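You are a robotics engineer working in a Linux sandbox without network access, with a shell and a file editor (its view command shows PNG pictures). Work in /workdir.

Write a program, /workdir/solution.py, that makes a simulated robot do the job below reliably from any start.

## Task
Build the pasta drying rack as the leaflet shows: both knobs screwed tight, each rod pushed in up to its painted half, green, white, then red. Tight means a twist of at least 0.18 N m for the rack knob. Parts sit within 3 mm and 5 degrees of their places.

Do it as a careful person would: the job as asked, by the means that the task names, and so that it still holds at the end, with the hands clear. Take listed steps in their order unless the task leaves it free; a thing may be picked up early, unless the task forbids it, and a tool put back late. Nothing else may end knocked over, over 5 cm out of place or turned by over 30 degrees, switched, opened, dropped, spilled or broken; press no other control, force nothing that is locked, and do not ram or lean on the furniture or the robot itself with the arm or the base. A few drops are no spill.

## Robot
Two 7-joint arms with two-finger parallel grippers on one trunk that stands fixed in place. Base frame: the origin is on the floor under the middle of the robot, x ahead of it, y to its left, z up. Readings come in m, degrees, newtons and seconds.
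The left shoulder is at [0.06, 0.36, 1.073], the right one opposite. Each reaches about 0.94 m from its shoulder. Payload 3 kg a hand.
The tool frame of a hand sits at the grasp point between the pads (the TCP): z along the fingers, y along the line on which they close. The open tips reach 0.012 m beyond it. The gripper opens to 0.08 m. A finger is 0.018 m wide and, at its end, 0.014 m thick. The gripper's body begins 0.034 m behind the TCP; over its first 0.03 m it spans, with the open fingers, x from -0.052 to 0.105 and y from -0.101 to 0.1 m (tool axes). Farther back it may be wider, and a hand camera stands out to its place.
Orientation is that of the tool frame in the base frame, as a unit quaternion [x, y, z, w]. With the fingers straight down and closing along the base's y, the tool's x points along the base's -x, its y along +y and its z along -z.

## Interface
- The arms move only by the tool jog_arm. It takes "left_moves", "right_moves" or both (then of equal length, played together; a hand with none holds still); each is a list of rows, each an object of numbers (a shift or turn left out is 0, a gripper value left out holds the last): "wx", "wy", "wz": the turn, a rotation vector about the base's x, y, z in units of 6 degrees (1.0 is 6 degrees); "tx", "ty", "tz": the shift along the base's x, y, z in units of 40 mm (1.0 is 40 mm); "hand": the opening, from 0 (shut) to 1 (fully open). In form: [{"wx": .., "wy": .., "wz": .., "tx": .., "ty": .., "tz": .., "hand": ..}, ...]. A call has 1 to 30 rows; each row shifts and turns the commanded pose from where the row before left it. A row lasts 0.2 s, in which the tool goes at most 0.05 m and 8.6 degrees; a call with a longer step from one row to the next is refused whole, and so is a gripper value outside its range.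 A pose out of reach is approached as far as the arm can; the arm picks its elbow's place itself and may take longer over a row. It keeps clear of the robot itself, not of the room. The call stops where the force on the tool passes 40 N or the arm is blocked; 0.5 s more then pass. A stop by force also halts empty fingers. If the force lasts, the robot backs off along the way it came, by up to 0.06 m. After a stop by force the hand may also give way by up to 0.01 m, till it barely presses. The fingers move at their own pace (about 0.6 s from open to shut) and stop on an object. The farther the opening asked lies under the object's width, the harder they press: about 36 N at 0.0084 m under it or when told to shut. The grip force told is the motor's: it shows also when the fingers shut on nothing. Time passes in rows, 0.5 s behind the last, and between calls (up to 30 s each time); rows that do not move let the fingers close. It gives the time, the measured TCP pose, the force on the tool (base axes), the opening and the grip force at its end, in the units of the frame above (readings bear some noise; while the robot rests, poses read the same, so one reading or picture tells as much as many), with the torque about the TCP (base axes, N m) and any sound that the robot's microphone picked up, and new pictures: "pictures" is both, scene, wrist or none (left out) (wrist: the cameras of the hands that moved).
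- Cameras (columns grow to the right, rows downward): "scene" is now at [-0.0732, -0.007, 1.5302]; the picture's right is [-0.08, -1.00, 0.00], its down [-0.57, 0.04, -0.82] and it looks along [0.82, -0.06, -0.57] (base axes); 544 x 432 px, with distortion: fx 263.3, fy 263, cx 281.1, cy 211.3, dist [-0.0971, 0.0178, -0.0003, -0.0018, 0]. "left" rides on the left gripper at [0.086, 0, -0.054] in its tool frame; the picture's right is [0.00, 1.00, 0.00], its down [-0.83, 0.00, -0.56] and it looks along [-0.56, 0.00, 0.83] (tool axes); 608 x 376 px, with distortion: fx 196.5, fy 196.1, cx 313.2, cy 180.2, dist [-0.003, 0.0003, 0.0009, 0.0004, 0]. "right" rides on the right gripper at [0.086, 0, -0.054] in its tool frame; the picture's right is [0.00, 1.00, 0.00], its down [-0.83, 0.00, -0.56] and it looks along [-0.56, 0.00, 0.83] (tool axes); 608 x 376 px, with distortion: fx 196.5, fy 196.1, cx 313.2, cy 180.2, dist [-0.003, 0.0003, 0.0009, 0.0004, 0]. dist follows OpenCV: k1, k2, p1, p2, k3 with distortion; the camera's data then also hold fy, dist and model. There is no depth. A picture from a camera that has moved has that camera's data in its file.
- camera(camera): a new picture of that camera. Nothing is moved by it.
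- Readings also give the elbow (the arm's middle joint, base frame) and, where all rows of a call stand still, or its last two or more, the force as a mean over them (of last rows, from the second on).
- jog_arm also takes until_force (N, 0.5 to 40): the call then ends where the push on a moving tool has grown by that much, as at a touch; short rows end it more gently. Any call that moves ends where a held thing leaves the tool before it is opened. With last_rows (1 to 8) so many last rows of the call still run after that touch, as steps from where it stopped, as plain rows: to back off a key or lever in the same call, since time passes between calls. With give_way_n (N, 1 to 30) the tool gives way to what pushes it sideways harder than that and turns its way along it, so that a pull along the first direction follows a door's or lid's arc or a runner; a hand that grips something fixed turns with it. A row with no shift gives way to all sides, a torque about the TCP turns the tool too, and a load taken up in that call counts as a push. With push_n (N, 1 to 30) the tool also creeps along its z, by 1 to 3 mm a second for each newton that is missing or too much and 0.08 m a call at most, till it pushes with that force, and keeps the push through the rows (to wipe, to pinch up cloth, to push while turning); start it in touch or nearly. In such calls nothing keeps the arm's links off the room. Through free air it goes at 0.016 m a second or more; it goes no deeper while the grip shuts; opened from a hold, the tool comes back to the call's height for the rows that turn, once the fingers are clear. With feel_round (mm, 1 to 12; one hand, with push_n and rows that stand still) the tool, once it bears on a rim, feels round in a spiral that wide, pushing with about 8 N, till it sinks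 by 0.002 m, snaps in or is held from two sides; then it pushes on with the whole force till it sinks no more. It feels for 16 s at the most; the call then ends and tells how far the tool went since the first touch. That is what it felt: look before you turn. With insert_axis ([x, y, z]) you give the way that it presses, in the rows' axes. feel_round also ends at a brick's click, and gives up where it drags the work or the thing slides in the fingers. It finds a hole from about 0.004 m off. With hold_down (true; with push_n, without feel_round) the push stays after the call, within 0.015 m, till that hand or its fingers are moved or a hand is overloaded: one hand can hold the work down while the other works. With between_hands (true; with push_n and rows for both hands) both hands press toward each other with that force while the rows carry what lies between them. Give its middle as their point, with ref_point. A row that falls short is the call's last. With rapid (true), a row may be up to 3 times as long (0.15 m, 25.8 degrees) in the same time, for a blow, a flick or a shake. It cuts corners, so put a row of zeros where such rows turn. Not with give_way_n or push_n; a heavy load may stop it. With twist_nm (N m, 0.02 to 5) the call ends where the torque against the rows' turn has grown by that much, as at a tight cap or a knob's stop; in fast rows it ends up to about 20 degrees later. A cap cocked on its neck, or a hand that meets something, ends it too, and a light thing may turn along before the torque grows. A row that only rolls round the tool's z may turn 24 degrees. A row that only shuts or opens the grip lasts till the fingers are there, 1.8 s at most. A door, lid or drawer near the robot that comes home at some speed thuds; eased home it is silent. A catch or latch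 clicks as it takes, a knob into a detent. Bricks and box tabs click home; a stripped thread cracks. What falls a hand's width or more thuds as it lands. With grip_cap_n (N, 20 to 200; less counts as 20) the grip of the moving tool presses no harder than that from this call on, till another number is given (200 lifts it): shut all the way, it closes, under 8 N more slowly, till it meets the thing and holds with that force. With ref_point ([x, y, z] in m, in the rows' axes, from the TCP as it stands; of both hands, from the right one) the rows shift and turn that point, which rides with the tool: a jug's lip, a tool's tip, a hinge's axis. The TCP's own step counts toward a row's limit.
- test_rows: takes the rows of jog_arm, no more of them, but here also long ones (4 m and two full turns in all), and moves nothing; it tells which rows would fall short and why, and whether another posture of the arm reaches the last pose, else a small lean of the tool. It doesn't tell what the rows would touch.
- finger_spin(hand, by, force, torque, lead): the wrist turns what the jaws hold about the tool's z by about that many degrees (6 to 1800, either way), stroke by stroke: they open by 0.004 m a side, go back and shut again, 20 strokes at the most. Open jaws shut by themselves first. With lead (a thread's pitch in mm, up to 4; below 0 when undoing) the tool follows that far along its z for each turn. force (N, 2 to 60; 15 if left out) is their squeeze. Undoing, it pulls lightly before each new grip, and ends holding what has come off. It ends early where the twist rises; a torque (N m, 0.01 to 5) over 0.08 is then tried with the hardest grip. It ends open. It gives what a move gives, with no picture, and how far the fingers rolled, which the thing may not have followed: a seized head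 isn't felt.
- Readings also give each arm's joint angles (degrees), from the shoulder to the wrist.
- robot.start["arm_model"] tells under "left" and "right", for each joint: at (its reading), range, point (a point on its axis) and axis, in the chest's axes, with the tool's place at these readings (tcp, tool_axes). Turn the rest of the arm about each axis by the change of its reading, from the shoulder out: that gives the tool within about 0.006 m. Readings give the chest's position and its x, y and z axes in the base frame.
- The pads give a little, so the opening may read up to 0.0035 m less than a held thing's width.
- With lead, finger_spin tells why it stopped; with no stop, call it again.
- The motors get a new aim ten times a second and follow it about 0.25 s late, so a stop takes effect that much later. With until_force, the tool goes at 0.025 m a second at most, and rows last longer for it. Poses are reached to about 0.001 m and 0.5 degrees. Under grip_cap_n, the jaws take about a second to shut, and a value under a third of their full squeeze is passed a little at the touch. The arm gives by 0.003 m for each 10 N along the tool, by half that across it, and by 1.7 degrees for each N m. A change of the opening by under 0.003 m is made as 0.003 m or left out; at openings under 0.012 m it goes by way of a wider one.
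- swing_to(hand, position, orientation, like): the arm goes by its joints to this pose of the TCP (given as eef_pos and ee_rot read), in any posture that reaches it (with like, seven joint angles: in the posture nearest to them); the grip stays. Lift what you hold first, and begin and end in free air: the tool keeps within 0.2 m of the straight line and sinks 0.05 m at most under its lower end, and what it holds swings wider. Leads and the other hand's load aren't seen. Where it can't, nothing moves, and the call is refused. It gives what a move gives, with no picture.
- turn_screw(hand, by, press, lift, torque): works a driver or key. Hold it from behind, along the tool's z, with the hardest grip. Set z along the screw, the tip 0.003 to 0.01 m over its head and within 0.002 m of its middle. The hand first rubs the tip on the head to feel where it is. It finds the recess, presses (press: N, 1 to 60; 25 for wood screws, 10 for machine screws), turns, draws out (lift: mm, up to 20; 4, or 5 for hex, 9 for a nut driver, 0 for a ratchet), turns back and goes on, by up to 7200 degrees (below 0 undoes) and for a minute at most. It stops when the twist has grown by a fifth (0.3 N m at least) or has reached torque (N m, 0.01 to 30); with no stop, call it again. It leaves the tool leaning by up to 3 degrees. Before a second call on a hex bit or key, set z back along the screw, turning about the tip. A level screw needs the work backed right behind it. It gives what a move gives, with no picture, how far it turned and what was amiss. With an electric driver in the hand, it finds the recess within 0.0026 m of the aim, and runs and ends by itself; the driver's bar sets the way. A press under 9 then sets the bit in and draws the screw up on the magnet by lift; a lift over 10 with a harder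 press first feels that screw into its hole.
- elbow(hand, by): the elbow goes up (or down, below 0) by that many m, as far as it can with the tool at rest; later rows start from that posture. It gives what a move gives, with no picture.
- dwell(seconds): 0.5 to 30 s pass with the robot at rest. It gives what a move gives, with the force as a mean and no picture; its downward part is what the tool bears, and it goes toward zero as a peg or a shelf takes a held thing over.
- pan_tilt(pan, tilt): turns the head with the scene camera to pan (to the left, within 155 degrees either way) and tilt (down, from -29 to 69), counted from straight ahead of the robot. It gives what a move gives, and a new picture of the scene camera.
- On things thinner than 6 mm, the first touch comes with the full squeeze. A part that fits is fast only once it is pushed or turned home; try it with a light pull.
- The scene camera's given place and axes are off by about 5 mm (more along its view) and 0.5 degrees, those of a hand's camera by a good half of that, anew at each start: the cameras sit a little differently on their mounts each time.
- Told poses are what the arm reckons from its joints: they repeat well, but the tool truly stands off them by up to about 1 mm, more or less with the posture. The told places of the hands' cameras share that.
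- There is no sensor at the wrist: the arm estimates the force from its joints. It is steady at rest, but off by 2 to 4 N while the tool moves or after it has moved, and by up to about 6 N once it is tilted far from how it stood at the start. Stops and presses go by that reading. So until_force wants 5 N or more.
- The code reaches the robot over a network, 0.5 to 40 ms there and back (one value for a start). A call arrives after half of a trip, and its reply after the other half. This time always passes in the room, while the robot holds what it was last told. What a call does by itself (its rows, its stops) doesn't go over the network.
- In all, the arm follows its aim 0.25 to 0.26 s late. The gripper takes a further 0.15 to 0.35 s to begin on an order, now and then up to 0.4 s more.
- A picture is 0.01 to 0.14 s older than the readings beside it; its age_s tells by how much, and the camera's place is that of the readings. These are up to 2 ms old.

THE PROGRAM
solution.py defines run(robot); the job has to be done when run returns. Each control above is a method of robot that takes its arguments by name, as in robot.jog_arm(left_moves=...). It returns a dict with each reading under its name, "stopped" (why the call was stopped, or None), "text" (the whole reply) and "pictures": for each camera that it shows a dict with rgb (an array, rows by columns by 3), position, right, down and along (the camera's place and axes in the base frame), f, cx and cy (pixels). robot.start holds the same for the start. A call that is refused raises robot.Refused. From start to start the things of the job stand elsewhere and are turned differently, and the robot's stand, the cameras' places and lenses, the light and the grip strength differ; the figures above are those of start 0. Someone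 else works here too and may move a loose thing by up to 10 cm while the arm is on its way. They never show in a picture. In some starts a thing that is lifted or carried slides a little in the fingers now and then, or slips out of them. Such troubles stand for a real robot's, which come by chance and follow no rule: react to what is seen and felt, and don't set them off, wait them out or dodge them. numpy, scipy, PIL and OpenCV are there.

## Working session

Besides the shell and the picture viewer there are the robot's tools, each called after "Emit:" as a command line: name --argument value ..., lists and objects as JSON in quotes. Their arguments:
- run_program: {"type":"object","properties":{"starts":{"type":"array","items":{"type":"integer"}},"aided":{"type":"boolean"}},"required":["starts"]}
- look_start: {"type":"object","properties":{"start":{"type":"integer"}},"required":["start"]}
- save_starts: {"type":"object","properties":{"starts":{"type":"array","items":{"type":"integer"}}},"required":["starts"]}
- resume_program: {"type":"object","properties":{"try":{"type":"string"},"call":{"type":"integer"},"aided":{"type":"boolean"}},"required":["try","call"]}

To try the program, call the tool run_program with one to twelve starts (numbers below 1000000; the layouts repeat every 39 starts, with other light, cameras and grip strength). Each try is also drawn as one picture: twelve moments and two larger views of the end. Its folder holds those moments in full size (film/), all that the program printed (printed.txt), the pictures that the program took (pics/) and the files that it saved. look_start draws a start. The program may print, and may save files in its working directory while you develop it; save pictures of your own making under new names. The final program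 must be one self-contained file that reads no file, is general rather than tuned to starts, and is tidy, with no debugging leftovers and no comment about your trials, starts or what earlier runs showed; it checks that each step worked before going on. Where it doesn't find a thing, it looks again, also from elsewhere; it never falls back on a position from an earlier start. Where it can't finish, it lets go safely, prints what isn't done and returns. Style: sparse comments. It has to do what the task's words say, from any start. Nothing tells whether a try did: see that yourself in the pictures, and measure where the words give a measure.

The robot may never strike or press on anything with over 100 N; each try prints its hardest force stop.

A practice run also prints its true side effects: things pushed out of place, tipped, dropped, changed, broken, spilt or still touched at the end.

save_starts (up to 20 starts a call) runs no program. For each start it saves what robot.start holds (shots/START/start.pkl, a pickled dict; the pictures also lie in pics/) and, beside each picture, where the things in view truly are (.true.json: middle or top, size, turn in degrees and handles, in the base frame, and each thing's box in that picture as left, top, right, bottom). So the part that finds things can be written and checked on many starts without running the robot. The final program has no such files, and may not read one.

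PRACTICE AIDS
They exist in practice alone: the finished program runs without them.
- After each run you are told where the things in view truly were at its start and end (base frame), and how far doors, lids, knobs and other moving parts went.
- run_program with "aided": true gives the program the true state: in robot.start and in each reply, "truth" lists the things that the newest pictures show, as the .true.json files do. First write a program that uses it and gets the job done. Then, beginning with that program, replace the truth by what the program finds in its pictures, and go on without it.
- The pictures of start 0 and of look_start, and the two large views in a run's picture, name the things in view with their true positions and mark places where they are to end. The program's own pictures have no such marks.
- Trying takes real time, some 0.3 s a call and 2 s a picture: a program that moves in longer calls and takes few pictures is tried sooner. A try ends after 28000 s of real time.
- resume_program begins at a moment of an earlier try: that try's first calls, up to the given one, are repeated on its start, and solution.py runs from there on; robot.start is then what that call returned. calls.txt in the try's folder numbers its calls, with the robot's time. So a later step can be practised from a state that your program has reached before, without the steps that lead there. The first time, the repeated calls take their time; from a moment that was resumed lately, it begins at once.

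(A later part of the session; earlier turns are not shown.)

Emit:
run_program --starts '[363,364,365,366,367,368,369,370,371,372,373,374]'

```text
start 363: the program ran to its end; ended at 966 s after 571 calls; force stops 0; side effects: none; picture: runs/038_start363/film.png
truly, at the start (base frame, m): rack post middle [0.739, 0.348, 0.89], turned -90.0 degrees; rack post middle [0.811, 0.348, 0.89], turned -90.0 degrees; rack rail middle [0.682, 0.083, 0.797], turned -90.0 degrees; green drying rod middle [0.719, -0.162, 0.79], turned -91.0 degrees; green drying rod middle [0.717, -0.304, 0.79], turned -91.0 degrees; white drying rod middle [0.72, -0.126, 0.79], turned -91.0 degrees; white drying rod middle [0.718, -0.234, 0.79], turned -91.0 degrees; white drying rod middle [0.716, -0.342, 0.79], turned -91.0 degrees; red drying rod middle [0.719, -0.198, 0.79], turned -91.0 degrees; red drying rod middle [0.717, -0.27, 0.79], turned -91.0 degrees; rack knob middle [0.66, 0.428, 0.807], turned -90.0 degrees; rack knob middle [0.66, 0.348, 0.807], turned -90.0 degrees; rod board middle [0.718, -0.233, 0.774], turned -91.0 degrees; post board middle [0.735, 0.403, 0.783], turned -90.0 degrees; rail board middle [0.682, 0.083, 0.771], turned -90.0 degrees; pasta rack base middle [0.82, 0.083, 0.779], turned -90.0 degrees
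truly, at the end (base frame, m): rack post middle [0.82, -0.054, 0.882], turned -92.0 degrees; rack post middle [0.824, 0.226, 0.882], turned -92.0 degrees; rack rail middle [0.822, 0.086, 0.973], turned -91.0 degrees; green drying rod middle [0.823, 0.191, 0.973], turned -89.0 degrees; green drying rod middle [0.823, 0.156, 0.973], turned -90.0 degrees; white drying rod middle [0.823, 0.121, 0.973], turned -89.0 degrees; white drying rod middle [0.822, 0.086, 0.973], turned -90.0 degrees; white drying rod middle [0.822, 0.051, 0.973], turned -91.0 degrees; red drying rod middle [0.821, 0.016, 0.973], turned -90.0 degrees; red drying rod middle [0.821, -0.019, 0.973], turned -91.0 degrees; rack knob middle [0.821, -0.054, 1.001], turned -77.0 degrees; rack knob middle [0.825, 0.226, 1.001], turned -74.0 degrees; post board middle [0.735, 0.403, 0.783], turned -90.0 degrees
The rack is built.

start 364: the program ran to its end; ended at 944 s after 548 calls; force stops 0; side effects: none; picture: runs/038_start364/film.png
truly, at the start (base frame, m): rack post middle [0.724, 0.445, 0.89], turned -88.0 degrees; rack post middle [0.796, 0.446, 0.89], turned -88.0 degrees; rack rail middle [0.682, 0.183, 0.797], turned -90.0 degrees; green drying rod middle [0.735, -0.066, 0.79], turned -90.0 degrees; green drying rod middle [0.735, -0.208, 0.79], turned -90.0 degrees; white drying rod middle [0.735, -0.03, 0.79], turned -90.0 degrees; white drying rod middle [0.735, -0.138, 0.79], turned -90.0 degrees; white drying rod middle [0.735, -0.246, 0.79], turned -90.0 degrees; red drying rod middle [0.735, -0.102, 0.79], turned -90.0 degrees; red drying rod middle [0.735, -0.174, 0.79], turned -90.0 degrees; rack knob middle [0.643, 0.522, 0.807], turned -88.0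 degrees; rack knob middle [0.645, 0.442, 0.807], turned -88.0 degrees; rod board middle [0.735, -0.137, 0.774], turned -90.0 degrees; rail board middle [0.682, 0.183, 0.771], turned -90.0 degrees; post board middle [0.718, 0.499, 0.783], turned -88.0 degrees
truly, at the end (base frame, m): rack post middle [0.818, 0.044, 0.881], turned -91.0 degrees; rack post middle [0.821, 0.323, 0.882], turned -92.0 degrees; rack rail middle [0.819, 0.184, 0.973], turned -90.0 degrees; green drying rod middle [0.82, 0.289, 0.973], turned -90.0 degrees; green drying rod middle [0.819, 0.254, 0.973], turned -89.0 degrees; white drying rod middle [0.819, 0.219, 0.973], turned -88.0 degrees; white drying rod middle [0.819, 0.184, 0.973], turned -88.0 degrees; white drying rod middle [0.819, 0.149, 0.973], turned -89.0 degrees; red drying rod middle [0.819, 0.114, 0.973], turned -90.0 degrees; red drying rod middle [0.818, 0.079, 0.973], turned -90.0 degrees; rack knob middle [0.818, 0.044, 1.001], turned -69.0 degrees; rack knob middle [0.821, 0.323, 1.001], turned -81.0 degrees; post board middle [0.718, 0.499, 0.783], turned -88.0 degrees
The rack is built.

start 365: the program ran to its end; ended at 887 s after 530 calls; force stops 0; side effects: none; picture: runs/038_start365/film.png
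truly, at the start (base frame, m): rack post middle [0.739, 0.348, 0.89], turned -90.0 degrees; rack post middle [0.811, 0.348, 0.89], turned -90.0 degrees; rack rail middle [0.682, 0.083, 0.797], turned -90.0 degrees; green drying rod middle [0.739, -0.162, 0.79], turned -90.0 degrees; green drying rod middle [0.74, -0.303, 0.79], turned -90.0 degrees; white drying rod middle [0.739, -0.126, 0.79], turned -90.0 degrees; white drying rod middle [0.74, -0.234, 0.79], turned -90.0 degrees; white drying rod middle [0.74, -0.342, 0.79], turned -90.0 degrees; red drying rod middle [0.74, -0.198, 0.79], turned -90.0 degrees; red drying rod middle [0.74, -0.27, 0.79], turned -90.0 degrees; rack knob middle [0.66, 0.428, 0.807], turned -90.0 degrees; rack knob middle [0.66, 0.348, 0.807], turned -90.0 degrees; rail board middle [0.682, 0.083, 0.771], turned -90.0 degrees; rod board middle [0.74, -0.232, 0.774], turned -90.0 degrees; pasta rack base middle [0.82, 0.083, 0.779], turned -90.0 degrees
truly, at the end (base frame, m): rack post middle [0.818, -0.056, 0.881], turned -91.0 degrees; rack post middle [0.821, 0.224, 0.881], turned -92.0 degrees; rack rail middle [0.819, 0.084, 0.973], turned -91.0 degrees; green drying rod middle [0.82, 0.189, 0.973], turned -89.0 degrees; green drying rod middle [0.82, 0.154, 0.973], turned -90.0 degrees; white drying rod middle [0.819, 0.12, 0.973], turned -90.0 degrees; white drying rod middle [0.819, 0.084, 0.973], turned -91.0 degrees; white drying rod middle [0.818, 0.049, 0.973], turned -91.0 degrees; red drying rod middle [0.818, 0.014, 0.973], turned -91.0 degrees; red drying rod middle [0.817, -0.021, 0.973], turned -91.0 degrees; rack knob middle [0.818, -0.056, 1.001], turned -66.0 degrees; rack knob middle [0.821, 0.224,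 1.001], turned -89.0 degrees; post board middle [0.735, 0.403, 0.783], turned -90.0 degrees
The rack is built.

start 366: the program ran to its end; ended at 955 s after 570 calls; force stops 0; side effects: none; picture: runs/038_start366/film.png
truly, at the start (base frame, m): rack post middle [0.739, 0.398, 0.89], turned -90.0 degrees; rack post middle [0.811, 0.398, 0.89], turned -90.0 degrees; rack rail middle [0.682, 0.133, 0.797], turned -90.0 degrees; green drying rod middle [0.735, -0.116, 0.79], turned -90.0 degrees; green drying rod middle [0.735, -0.258, 0.79], turned -90.0 degrees; white drying rod middle [0.735, -0.08, 0.79], turned -90.0 degrees; white drying rod middle [0.735, -0.188, 0.79], turned -90.0 degrees; white drying rod middle [0.735, -0.296, 0.79], turned -90.0 degrees; red drying rod middle [0.735, -0.152, 0.79], turned -90.0 degrees; red drying rod middle [0.735, -0.224, 0.79], turned -90.0 degrees; rack knob middle [0.66, 0.478, 0.807], turned -90.0 degrees; rack knob middle [0.66, 0.398, 0.807], turned -90.0 degrees; rail board middle [0.682, 0.133, 0.771], turned -90.0 degrees; rod board middle [0.735, -0.187, 0.774], turned -90.0 degrees
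truly, at the end (base frame, m): rack post middle [0.815, -0.005, 0.881], turned -93.0 degrees; rack post middle [0.822, 0.275, 0.881], turned -93.0 degrees; rack rail middle [0.818, 0.136, 0.973], turned -91.0 degrees; green drying rod middle [0.82, 0.24, 0.973], turned -91.0 degrees; green drying rod middle [0.82, 0.206, 0.973], turned -89.0 degrees; white drying rod middle [0.819, 0.171, 0.973], turned -90.0 degrees; white drying rod middle [0.818, 0.135, 0.973], turned -89.0 degrees; white drying rod middle [0.817, 0.1, 0.973], turned -91.0 degrees; red drying rod middle [0.817, 0.066, 0.973], turned -91.0 degrees; red drying rod middle [0.816, 0.03, 0.973], turned -91.0 degrees; rack knob middle [0.815, -0.005, 1.001], turned -77.0 degrees; rack knob middle [0.822, 0.275, 1.001], turned -86.0 degrees; post board middle [0.735, 0.453, 0.783], turned -90.0 degrees
The rack is built.

start 367: the program ran to its end; ended at 1031 s after 613 calls; force stops 0; side effects: none; picture: runs/038_start367/film.png
truly, at the start (base frame, m): rack post middle [0.789, 0.448, 0.89], turned -90.0 degrees; rack post middle [0.861, 0.448, 0.89], turned -90.0 degrees; rack rail middle [0.732, 0.183, 0.797], turned -90.0 degrees; green drying rod middle [0.767, -0.061, 0.79], turned -92.0 degrees; green drying rod middle [0.762, -0.202, 0.79], turned -92.0 degrees; white drying rod middle [0.768, -0.025, 0.79], turned -92.0 degrees; white drying rod middle [0.764, -0.133, 0.79], turned -92.0 degrees; white drying rod middle [0.761, -0.241, 0.79], turned -92.0 degrees; red drying rod middle [0.765, -0.097, 0.79], turned -92.0 degrees; red drying rod middle [0.763, -0.169, 0.79], turned -92.0 degrees; rack knob middle [0.71, 0.528, 0.807], turned -90.0 degrees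; rack knob middle [0.71, 0.448, 0.807], turned -90.0 degrees; rail board middle [0.732, 0.183, 0.771], turned -90.0 degrees
truly, at the end (base frame, m): rack post middle [0.851, 0.044, 0.881], turned -91.0 degrees; rack post middle [0.851, 0.323, 0.881], turned -91.0 degrees; rack rail middle [0.851, 0.184, 0.973], turned -90.0 degrees; green drying rod middle [0.85, 0.289, 0.973], turned -89.0 degrees; green drying rod middle [0.851, 0.254, 0.973], turned -91.0 degrees; white drying rod middle [0.85, 0.218, 0.973], turned -89.0 degrees; white drying rod middle [0.851, 0.183, 0.973], turned -86.0 degrees; white drying rod middle [0.851, 0.148, 0.973], turned -88.0 degrees; red drying rod middle [0.851, 0.113, 0.973], turned -88.0 degrees; red drying rod middle [0.851, 0.078, 0.973], turned -89.0 degrees; rack knob middle [0.851, 0.044, 1.001], turned -56.0 degrees; rack knob middle [0.851, 0.323, 1.001], turned -64.0 degrees; post board middle [0.785, 0.503, 0.783], turned -90.0 degrees
The rack is built.

start 368: the program ran to its end; ended at 952 s after 577 calls; force stops 0; side effects: none; picture: runs/038_start368/film.png
truly, at the start (base frame, m): rack post middle [0.739, 0.348, 0.89], turned -90.0 degrees; rack post middle [0.811, 0.348, 0.89], turned -90.0 degrees; rack rail middle [0.682, 0.083, 0.797], turned -90.0 degrees; green drying rod middle [0.747, -0.16, 0.79], turned -89.0 degrees; green drying rod middle [0.751, -0.301, 0.79], turned -89.0 degrees; white drying rod middle [0.746, -0.124, 0.79], turned -89.0 degrees; white drying rod middle [0.749, -0.232, 0.79], turned -89.0 degrees; white drying rod middle [0.752, -0.34, 0.79], turned -89.0 degrees; red drying rod middle [0.748, -0.196, 0.79], turned -89.0 degrees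; red drying rod middle [0.75, -0.268, 0.79], turned -89.0 degrees; rack knob middle [0.66, 0.428, 0.807], turned -90.0 degrees; rack knob middle [0.66, 0.348, 0.807], turned -90.0 degrees; rod board middle [0.749, -0.231, 0.774], turned -89.0 degrees; rail board middle [0.682, 0.083, 0.771], turned -90.0 degrees; post board middle [0.735, 0.403, 0.783], turned -90.0 degrees
truly, at the end (base frame, m): rack post middle [0.817, -0.056, 0.881], turned -93.0 degrees; rack post middle [0.824, 0.223, 0.881], turned -92.0 degrees; rack rail middle [0.82, 0.084, 0.973], turned -92.0 degrees; green drying rod middle [0.822, 0.189, 0.973], turned -89.0 degrees; green drying rod middle [0.821, 0.154, 0.973], turned -93.0 degrees; white drying rod middle [0.821, 0.118, 0.973], turned -90.0 degrees; white drying rod middle [0.82, 0.084, 0.973], turned -92.0 degrees; white drying rod middle [0.819, 0.048, 0.973], turned -92.0 degrees; red drying rod middle [0.818, 0.014, 0.973], turned -91.0 degrees; red drying rod middle [0.817, -0.021, 0.973], turned -91.0 degrees; rack knob middle [0.817, -0.056, 1.001], turned -78.0 degrees; rack knob middle [0.824, 0.223, 1.001], turned -74.0 degrees; post board middle [0.735, 0.403, 0.783], turned -90.0 degrees
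The rack is built.

start 369: the program ran to its end; ended at 889 s after 529 calls; force stops 0; side effects: none; picture: runs/038_start369/film.png
truly, at the start (base frame, m): rack post middle [0.739, 0.348, 0.89], turned -90.0 degrees; rack post middle [0.811, 0.348, 0.89], turned -90.0 degrees; rack rail middle [0.682, 0.083, 0.797], turned -90.0 degrees; green drying rod middle [0.735, -0.166, 0.79], turned -90.0 degrees; green drying rod middle [0.735, -0.308, 0.79], turned -90.0 degrees; white drying rod middle [0.735, -0.13, 0.79], turned -90.0 degrees; white drying rod middle [0.735, -0.238, 0.79], turned -90.0 degrees; white drying rod middle [0.735, -0.346, 0.79], turned -90.0 degrees; red drying rod middle [0.735, -0.202, 0.79], turned -90.0 degrees; red drying rod middle [0.735, -0.274, 0.79], turned -90.0 degrees; rack knob middle [0.66, 0.428, 0.807], turned -90.0 degrees; rack knob middle [0.66, 0.348, 0.807], turned -90.0 degrees; rod board middle [0.735, -0.237, 0.774], turned -90.0 degrees; rail board middle [0.682, 0.083, 0.771], turned -90.0 degrees; post board middle [0.735, 0.403, 0.783], turned -90.0 degrees; pasta rack base middle [0.82, 0.083, 0.779], turned -90.0 degrees
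truly, at the end (base frame, m): rack post middle [0.819, -0.057, 0.881], turned -92.0 degrees; rack post middle [0.821, 0.223, 0.881], turned -92.0 degrees; rack rail middle [0.819, 0.084, 0.973], turned -90.0 degrees; green drying rod middle [0.819, 0.188, 0.973], turned -87.0 degrees; green drying rod middle [0.82, 0.153, 0.973], turned -89.0 degrees; white drying rod middle [0.819, 0.119, 0.973], turned -90.0 degrees; white drying rod middle [0.819, 0.084, 0.973], turned -90.0 degrees; white drying rod middle [0.819, 0.049, 0.973], turned -90.0 degrees; red drying rod middle [0.818, 0.014, 0.973], turned -91.0 degrees; red drying rod middle [0.818, -0.021, 0.973], turned -91.0 degrees; rack knob middle [0.819, -0.057, 1.001], turned -64.0 degrees; rack knob middle [0.821, 0.223, 1.001], turned -89.0 degrees; post board middle [0.735, 0.403, 0.783], turned -90.0 degrees
The rack is built.

start 370: the program ran to its end; ended at 983 s after 575 calls; force stops 0; side effects: none; picture: runs/038_start370/film.png
truly, at the start (base frame, m): rack post middle [0.739, 0.498, 0.89], turned -90.0 degrees; rack post middle [0.811, 0.498, 0.89], turned -90.0 degrees; rack rail middle [0.682, 0.233, 0.797], turned -90.0 degrees; green drying rod middle [0.735, -0.016, 0.79], turned -90.0 degrees; green drying rod middle [0.735, -0.158, 0.79], turned -90.0 degrees; white drying rod middle [0.735, 0.02, 0.79], turned -90.0 degrees; white drying rod middle [0.735, -0.088, 0.79], turned -90.0 degrees; white drying rod middle [0.735, -0.196, 0.79], turned -90.0 degrees; red drying rod middle [0.735, -0.052, 0.79], turned -90.0 degrees; red drying rod middle [0.735, -0.124, 0.79], turned -90.0 degrees; rack knob middle [0.66, 0.578, 0.807], turned -90.0 degrees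; rack knob middle [0.66, 0.498, 0.807], turned -90.0 degrees; rail board middle [0.682, 0.233, 0.771], turned -90.0 degrees; rod board middle [0.735, -0.087, 0.774], turned -90.0 degrees; pasta rack base middle [0.82, 0.233, 0.779], turned -90.0 degrees
truly, at the end (base frame, m): rack post middle [0.816, 0.096, 0.881], turned -92.0 degrees; rack post middle [0.822, 0.376, 0.881], turned -93.0 degrees; rack rail middle [0.819, 0.236, 0.973], turned -91.0 degrees; green drying rod middle [0.82, 0.341, 0.973], turned -91.0 degrees; green drying rod middle [0.819, 0.306, 0.973], turned -92.0 degrees; white drying rod middle [0.819, 0.272, 0.973], turned -91.0 degrees; white drying rod middle [0.818, 0.236, 0.973], turned -91.0 degrees; white drying rod middle [0.817, 0.201, 0.973], turned -89.0 degrees; red drying rod middle [0.817, 0.166, 0.973], turned -90.0 degrees; red drying rod middle [0.816, 0.131, 0.973], turned -90.0 degrees; rack knob middle [0.816, 0.096, 1.001], turned -83.0 degrees; rack knob middle [0.822, 0.376, 1.001], turned -71.0 degrees; post board middle [0.735, 0.553, 0.783], turned -90.0 degrees
Trouble: a part slipped out of the fingers
The rack is built.

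start 371: the program ran to its end; ended at 912 s after 542 calls; force stops 0; side effects: none; picture: runs/038_start371/film.png
truly, at the start (base frame, m): rack post middle [0.739, 0.348, 0.89], turned -90.0 degrees; rack post middle [0.811, 0.348, 0.89], turned -90.0 degrees; rack rail middle [0.682, 0.083, 0.797], turned -90.0 degrees; green drying rod middle [0.735, -0.166, 0.79], turned -90.0 degrees; green drying rod middle [0.735, -0.308, 0.79], turned -90.0 degrees; white drying rod middle [0.735, -0.13, 0.79], turned -90.0 degrees; white drying rod middle [0.735, -0.238, 0.79], turned -90.0 degrees; white drying rod middle [0.735, -0.346, 0.79], turned -90.0 degrees; red drying rod middle [0.735, -0.202, 0.79], turned -90.0 degrees; red drying rod middle [0.735, -0.274, 0.79], turned -90.0 degrees; rack knob middle [0.66, 0.428, 0.807], turned -90.0 degrees; rack knob middle [0.66, 0.348, 0.807], turned -90.0 degrees; post board middle [0.735, 0.403, 0.783], turned -90.0 degrees; rail board middle [0.682, 0.083, 0.771], turned -90.0 degrees; rod board middle [0.735, -0.237, 0.774], turned -90.0 degrees; pasta rack base middle [0.82, 0.083, 0.779], turned -90.0 degrees
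truly, at the end (base frame, m): rack post middle [0.818, -0.057, 0.881], turned -92.0 degrees; rack post middle [0.821, 0.223, 0.881], turned -92.0 degrees; rack rail middle [0.819, 0.083, 0.973], turned -91.0 degrees; green drying rod middle [0.821, 0.188, 0.973], turned -90.0 degrees; green drying rod middle [0.82, 0.153, 0.973], turned -90.0 degrees; white drying rod middle [0.82, 0.118, 0.973], turned -90.0 degrees; white drying rod middle [0.819, 0.083, 0.973], turned -90.0 degrees; white drying rod middle [0.818, 0.048, 0.973], turned -90.0 degrees; red drying rod middle [0.818, 0.013, 0.973], turned -91.0 degrees; red drying rod middle [0.817, -0.022, 0.973], turned -90.0 degrees; rack knob middle [0.818, -0.057, 1.001], turned -65.0 degrees; rack knob middle [0.821, 0.223, 1.001], turned -73.0 degrees; post board middle [0.735, 0.403, 0.783], turned -90.0 degrees
The rack is built.

start 372: the program ran to its end; ended at 1068 s after 604 calls; force stops 0; side effects: none; picture: runs/038_start372/film.png
truly, at the start (base frame, m): rack post middle [0.739, 0.348, 0.89], turned -90.0 degrees; rack post middle [0.811, 0.348, 0.89], turned -90.0 degrees; rack rail middle [0.682, 0.083, 0.797], turned -90.0 degrees; green drying rod middle [0.718, -0.156, 0.79], turned -91.0 degrees; green drying rod middle [0.714, -0.298, 0.79], turned -92.0 degrees; white drying rod middle [0.718, -0.12, 0.79], turned -91.0 degrees; white drying rod middle [0.716, -0.228, 0.79], turned -91.0 degrees; white drying rod middle [0.713, -0.336, 0.79], turned -91.0 degrees; red drying rod middle [0.717, -0.192, 0.79], turned -91.0 degrees; red drying rod middle [0.715, -0.264, 0.79], turned -91.0 degrees; rack knob middle [0.66, 0.428, 0.807], turned -90.0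 degrees; rack knob middle [0.66, 0.348, 0.807], turned -90.0 degrees; rail board middle [0.682, 0.083, 0.771], turned -90.0 degrees; post board middle [0.735, 0.403, 0.783], turned -90.0 degrees; rod board middle [0.716, -0.227, 0.774], turned -91.0 degrees; pasta rack base middle [0.82, 0.083, 0.779], turned -90.0 degrees
truly, at the end (base frame, m): rack post middle [0.817, -0.057, 0.881], turned -92.0 degrees; rack post middle [0.823, 0.223, 0.881], turned -93.0 degrees; rack rail middle [0.82, 0.084, 0.973], turned 89.0 degrees; green drying rod middle [0.821, 0.189, 0.973], turned -91.0 degrees; green drying rod middle [0.82, 0.153, 0.973], turned -91.0 degrees; white drying rod middle [0.82, 0.118, 0.973], turned -90.0 degrees; white drying rod middle [0.819, 0.083, 0.973], turned -91.0 degrees; white drying rod middle [0.819, 0.048, 0.973], turned -91.0 degrees; red drying rod middle [0.818, 0.014, 0.973], turned -91.0 degrees; red drying rod middle [0.817, -0.021, 0.973], turned -91.0 degrees; rack knob middle [0.817, -0.057, 1.001], turned -68.0 degrees; rack knob middle [0.823, 0.223, 1.001], turned -74.0 degrees; post board middle [0.735, 0.403, 0.783], turned -90.0 degrees
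Trouble: a part slipped out of the fingers
The rack is built.

start 373: the program ran to its end; ended at 895 s after 552 calls; force stops 0; side effects: none; picture: runs/038_start373/film.png
truly, at the start (base frame, m): rack post middle [0.739, 0.398, 0.89], turned -90.0 degrees; rack post middle [0.811, 0.398, 0.89], turned -90.0 degrees; rack rail middle [0.682, 0.133, 0.797], turned -90.0 degrees; green drying rod middle [0.735, -0.116, 0.79], turned -90.0 degrees; green drying rod middle [0.735, -0.258, 0.79], turned -90.0 degrees; white drying rod middle [0.735, -0.08, 0.79], turned -90.0 degrees; white drying rod middle [0.735, -0.188, 0.79], turned -90.0 degrees; white drying rod middle [0.735, -0.296, 0.79], turned -90.0 degrees; red drying rod middle [0.735, -0.152, 0.79], turned -90.0 degrees; red drying rod middle [0.735, -0.224, 0.79], turned -90.0 degrees; rack knob middle [0.66, 0.478, 0.807], turned -90.0 degrees; rack knob middle [0.66, 0.398, 0.807], turned -90.0 degrees; rod board middle [0.735, -0.187, 0.774], turned -90.0 degrees; rail board middle [0.682, 0.133, 0.771], turned -90.0 degrees
truly, at the end (base frame, m): rack post middle [0.817, -0.006, 0.881], turned -92.0 degrees; rack post middle [0.821, 0.274, 0.881], turned -92.0 degrees; rack rail middle [0.819, 0.134, 0.973], turned -91.0 degrees; green drying rod middle [0.819, 0.239, 0.973], turned -90.0 degrees; green drying rod middle [0.819, 0.204, 0.973], turned -90.0 degrees; white drying rod middle [0.819, 0.169, 0.973], turned -91.0 degrees; white drying rod middle [0.818, 0.134, 0.973], turned -89.0 degrees; white drying rod middle [0.818, 0.099, 0.973], turned -91.0 degrees; red drying rod middle [0.817, 0.064, 0.973], turned -91.0 degrees; red drying rod middle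 [0.817, 0.029, 0.973], turned -91.0 degrees; rack knob middle [0.817, -0.006, 1.001], turned -75.0 degrees; rack knob middle [0.821, 0.274, 1.001], turned -86.0 degrees; post board middle [0.735, 0.453, 0.783], turned -90.0 degrees
The rack is built.

start 374: the program ran to its end; ended at 1002 s after 607 calls; force stops 0; side effects: none; picture: runs/038_start374/film.png
truly, at the start (base frame, m): rack post middle [0.789, 0.398, 0.89], turned -90.0 degrees; rack post middle [0.861, 0.398, 0.89], turned -90.0 degrees; rack rail middle [0.732, 0.133, 0.797], turned -90.0 degrees; green drying rod middle [0.785, -0.116, 0.79], turned -90.0 degrees; green drying rod middle [0.785, -0.258, 0.79], turned -90.0 degrees; white drying rod middle [0.785, -0.08, 0.79], turned -90.0 degrees; white drying rod middle [0.785, -0.188, 0.79], turned -90.0 degrees; white drying rod middle [0.785, -0.296, 0.79], turned -90.0 degrees; red drying rod middle [0.785, -0.152, 0.79], turned -90.0 degrees; red drying rod middle [0.785, -0.224, 0.79], turned -90.0 degrees; rack knob middle [0.71, 0.478, 0.807], turned -90.0 degrees; rack knob middle [0.71, 0.398, 0.807], turned -90.0 degrees; rail board middle [0.732, 0.133, 0.771], turned -90.0 degrees; rod board middle [0.785, -0.187, 0.774], turned -90.0 degrees
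truly, at the end (base frame, m): rack post middle [0.846, -0.008, 0.882], turned -91.0 degrees; rack post middle [0.847, 0.272, 0.881], turned -91.0 degrees; rack rail middle [0.846, 0.132, 0.973], turned -90.0 degrees; green drying rod middle [0.846, 0.237, 0.973], turned -90.0 degrees; green drying rod middle [0.846, 0.202, 0.973], turned -88.0 degrees; white drying rod middle [0.846, 0.167, 0.973], turned -88.0 degrees; white drying rod middle [0.846, 0.132, 0.973], turned -90.0 degrees; white drying rod middle [0.846, 0.097, 0.973], turned -88.0 degrees; red drying rod middle [0.846, 0.063, 0.973], turned -90.0 degrees; red drying rod middle [0.846, 0.027, 0.973], turned -90.0 degrees; rack knob middle [0.846, -0.008, 1.001], turned -64.0 degrees; rack knob middle [0.847, 0.272, 1.001], turned -70.0 degrees; post board middle [0.785, 0.453, 0.783], turned -90.0 degrees
The rack is built.
```

```bash
cd /workdir; md5sum solution.py; wc -l solution.py; python3 -m py_compile solution.py && echo ok; grep -n "open(\|imwrite\|imread\|pickle\|truth\|np.load\|np.save" solution.py | head -20; ls runs/038_start372
```

```text
3b3dd2ffbccb6e9da074b2daf2b741b3  solution.py
1567 solution.py
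ok
calls.txt
film
film.png
pics
printed.txt
solution.py
```

View /workdir/runs/038_start372/film.png

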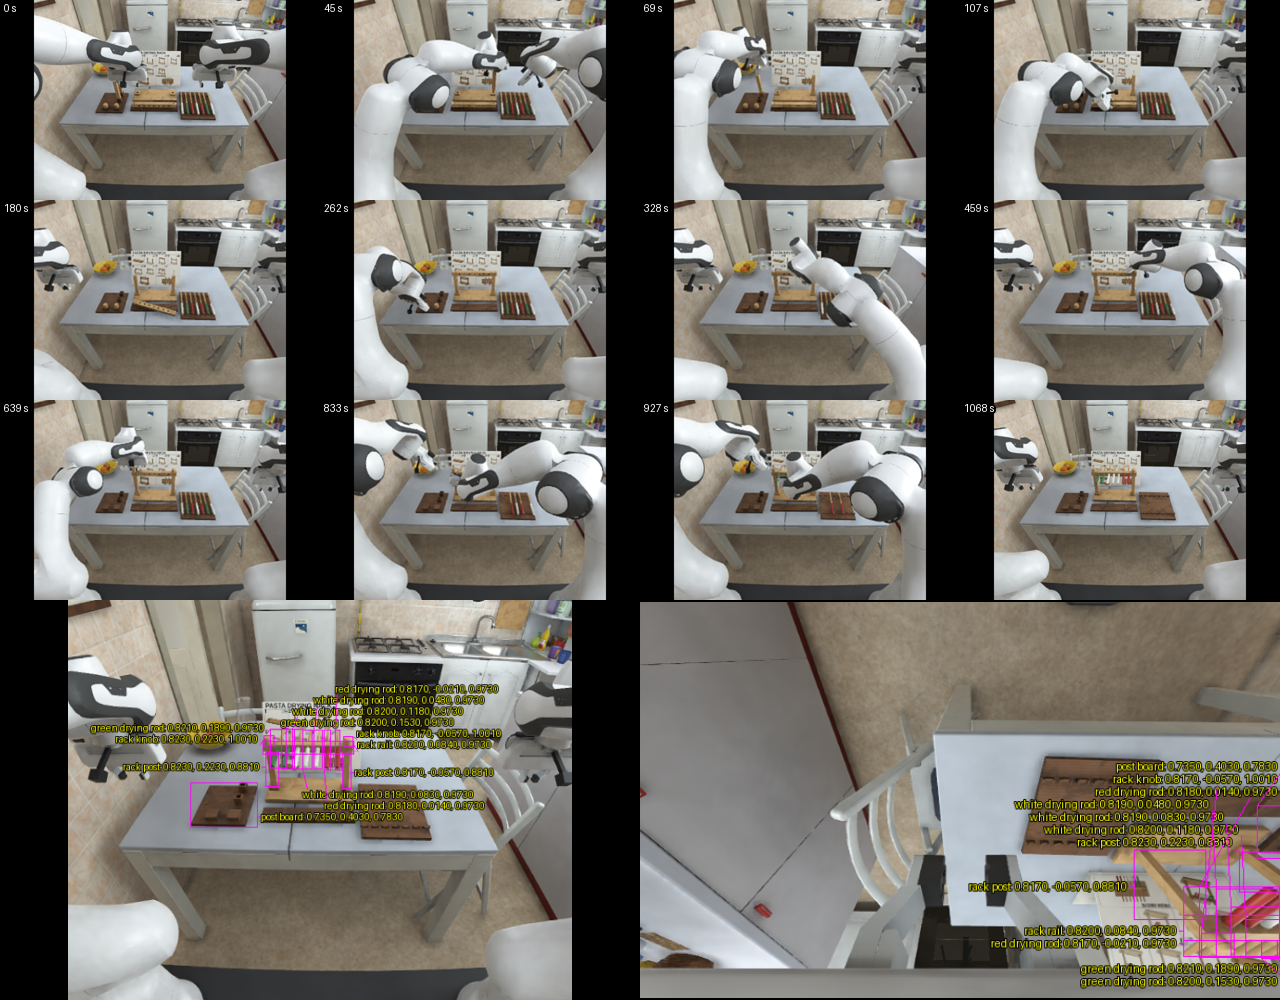

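```bash
cd /workdir; for s in 363 364 365 366 367 368 369 370 371 372 373 374; do echo "== $s $(md5sum < runs/038_start$s/solution.py | cut -c1-8)"; head -c 900 runs/038_start$s/printed.txt; echo; done
```

```text
== 363 3b3dd2ff
The rack is built.

== 364 3b3dd2ff
The rack is built.

== 365 3b3dd2ff
The rack is built.

== 366 3b3dd2ff
The rack is built.

== 367 3b3dd2ff
The rack is built.

== 368 3b3dd2ff
The rack is built.

== 369 3b3dd2ff
The rack is built.

== 370 3b3dd2ff
Trouble: a part slipped out of the fingers
The rack is built.

== 371 3b3dd2ff
The rack is built.

== 372 3b3dd2ff
Trouble: a part slipped out of the fingers
The rack is built.

== 373 3b3dd2ff
The rack is built.

== 374 3b3dd2ff
The rack is built.
```

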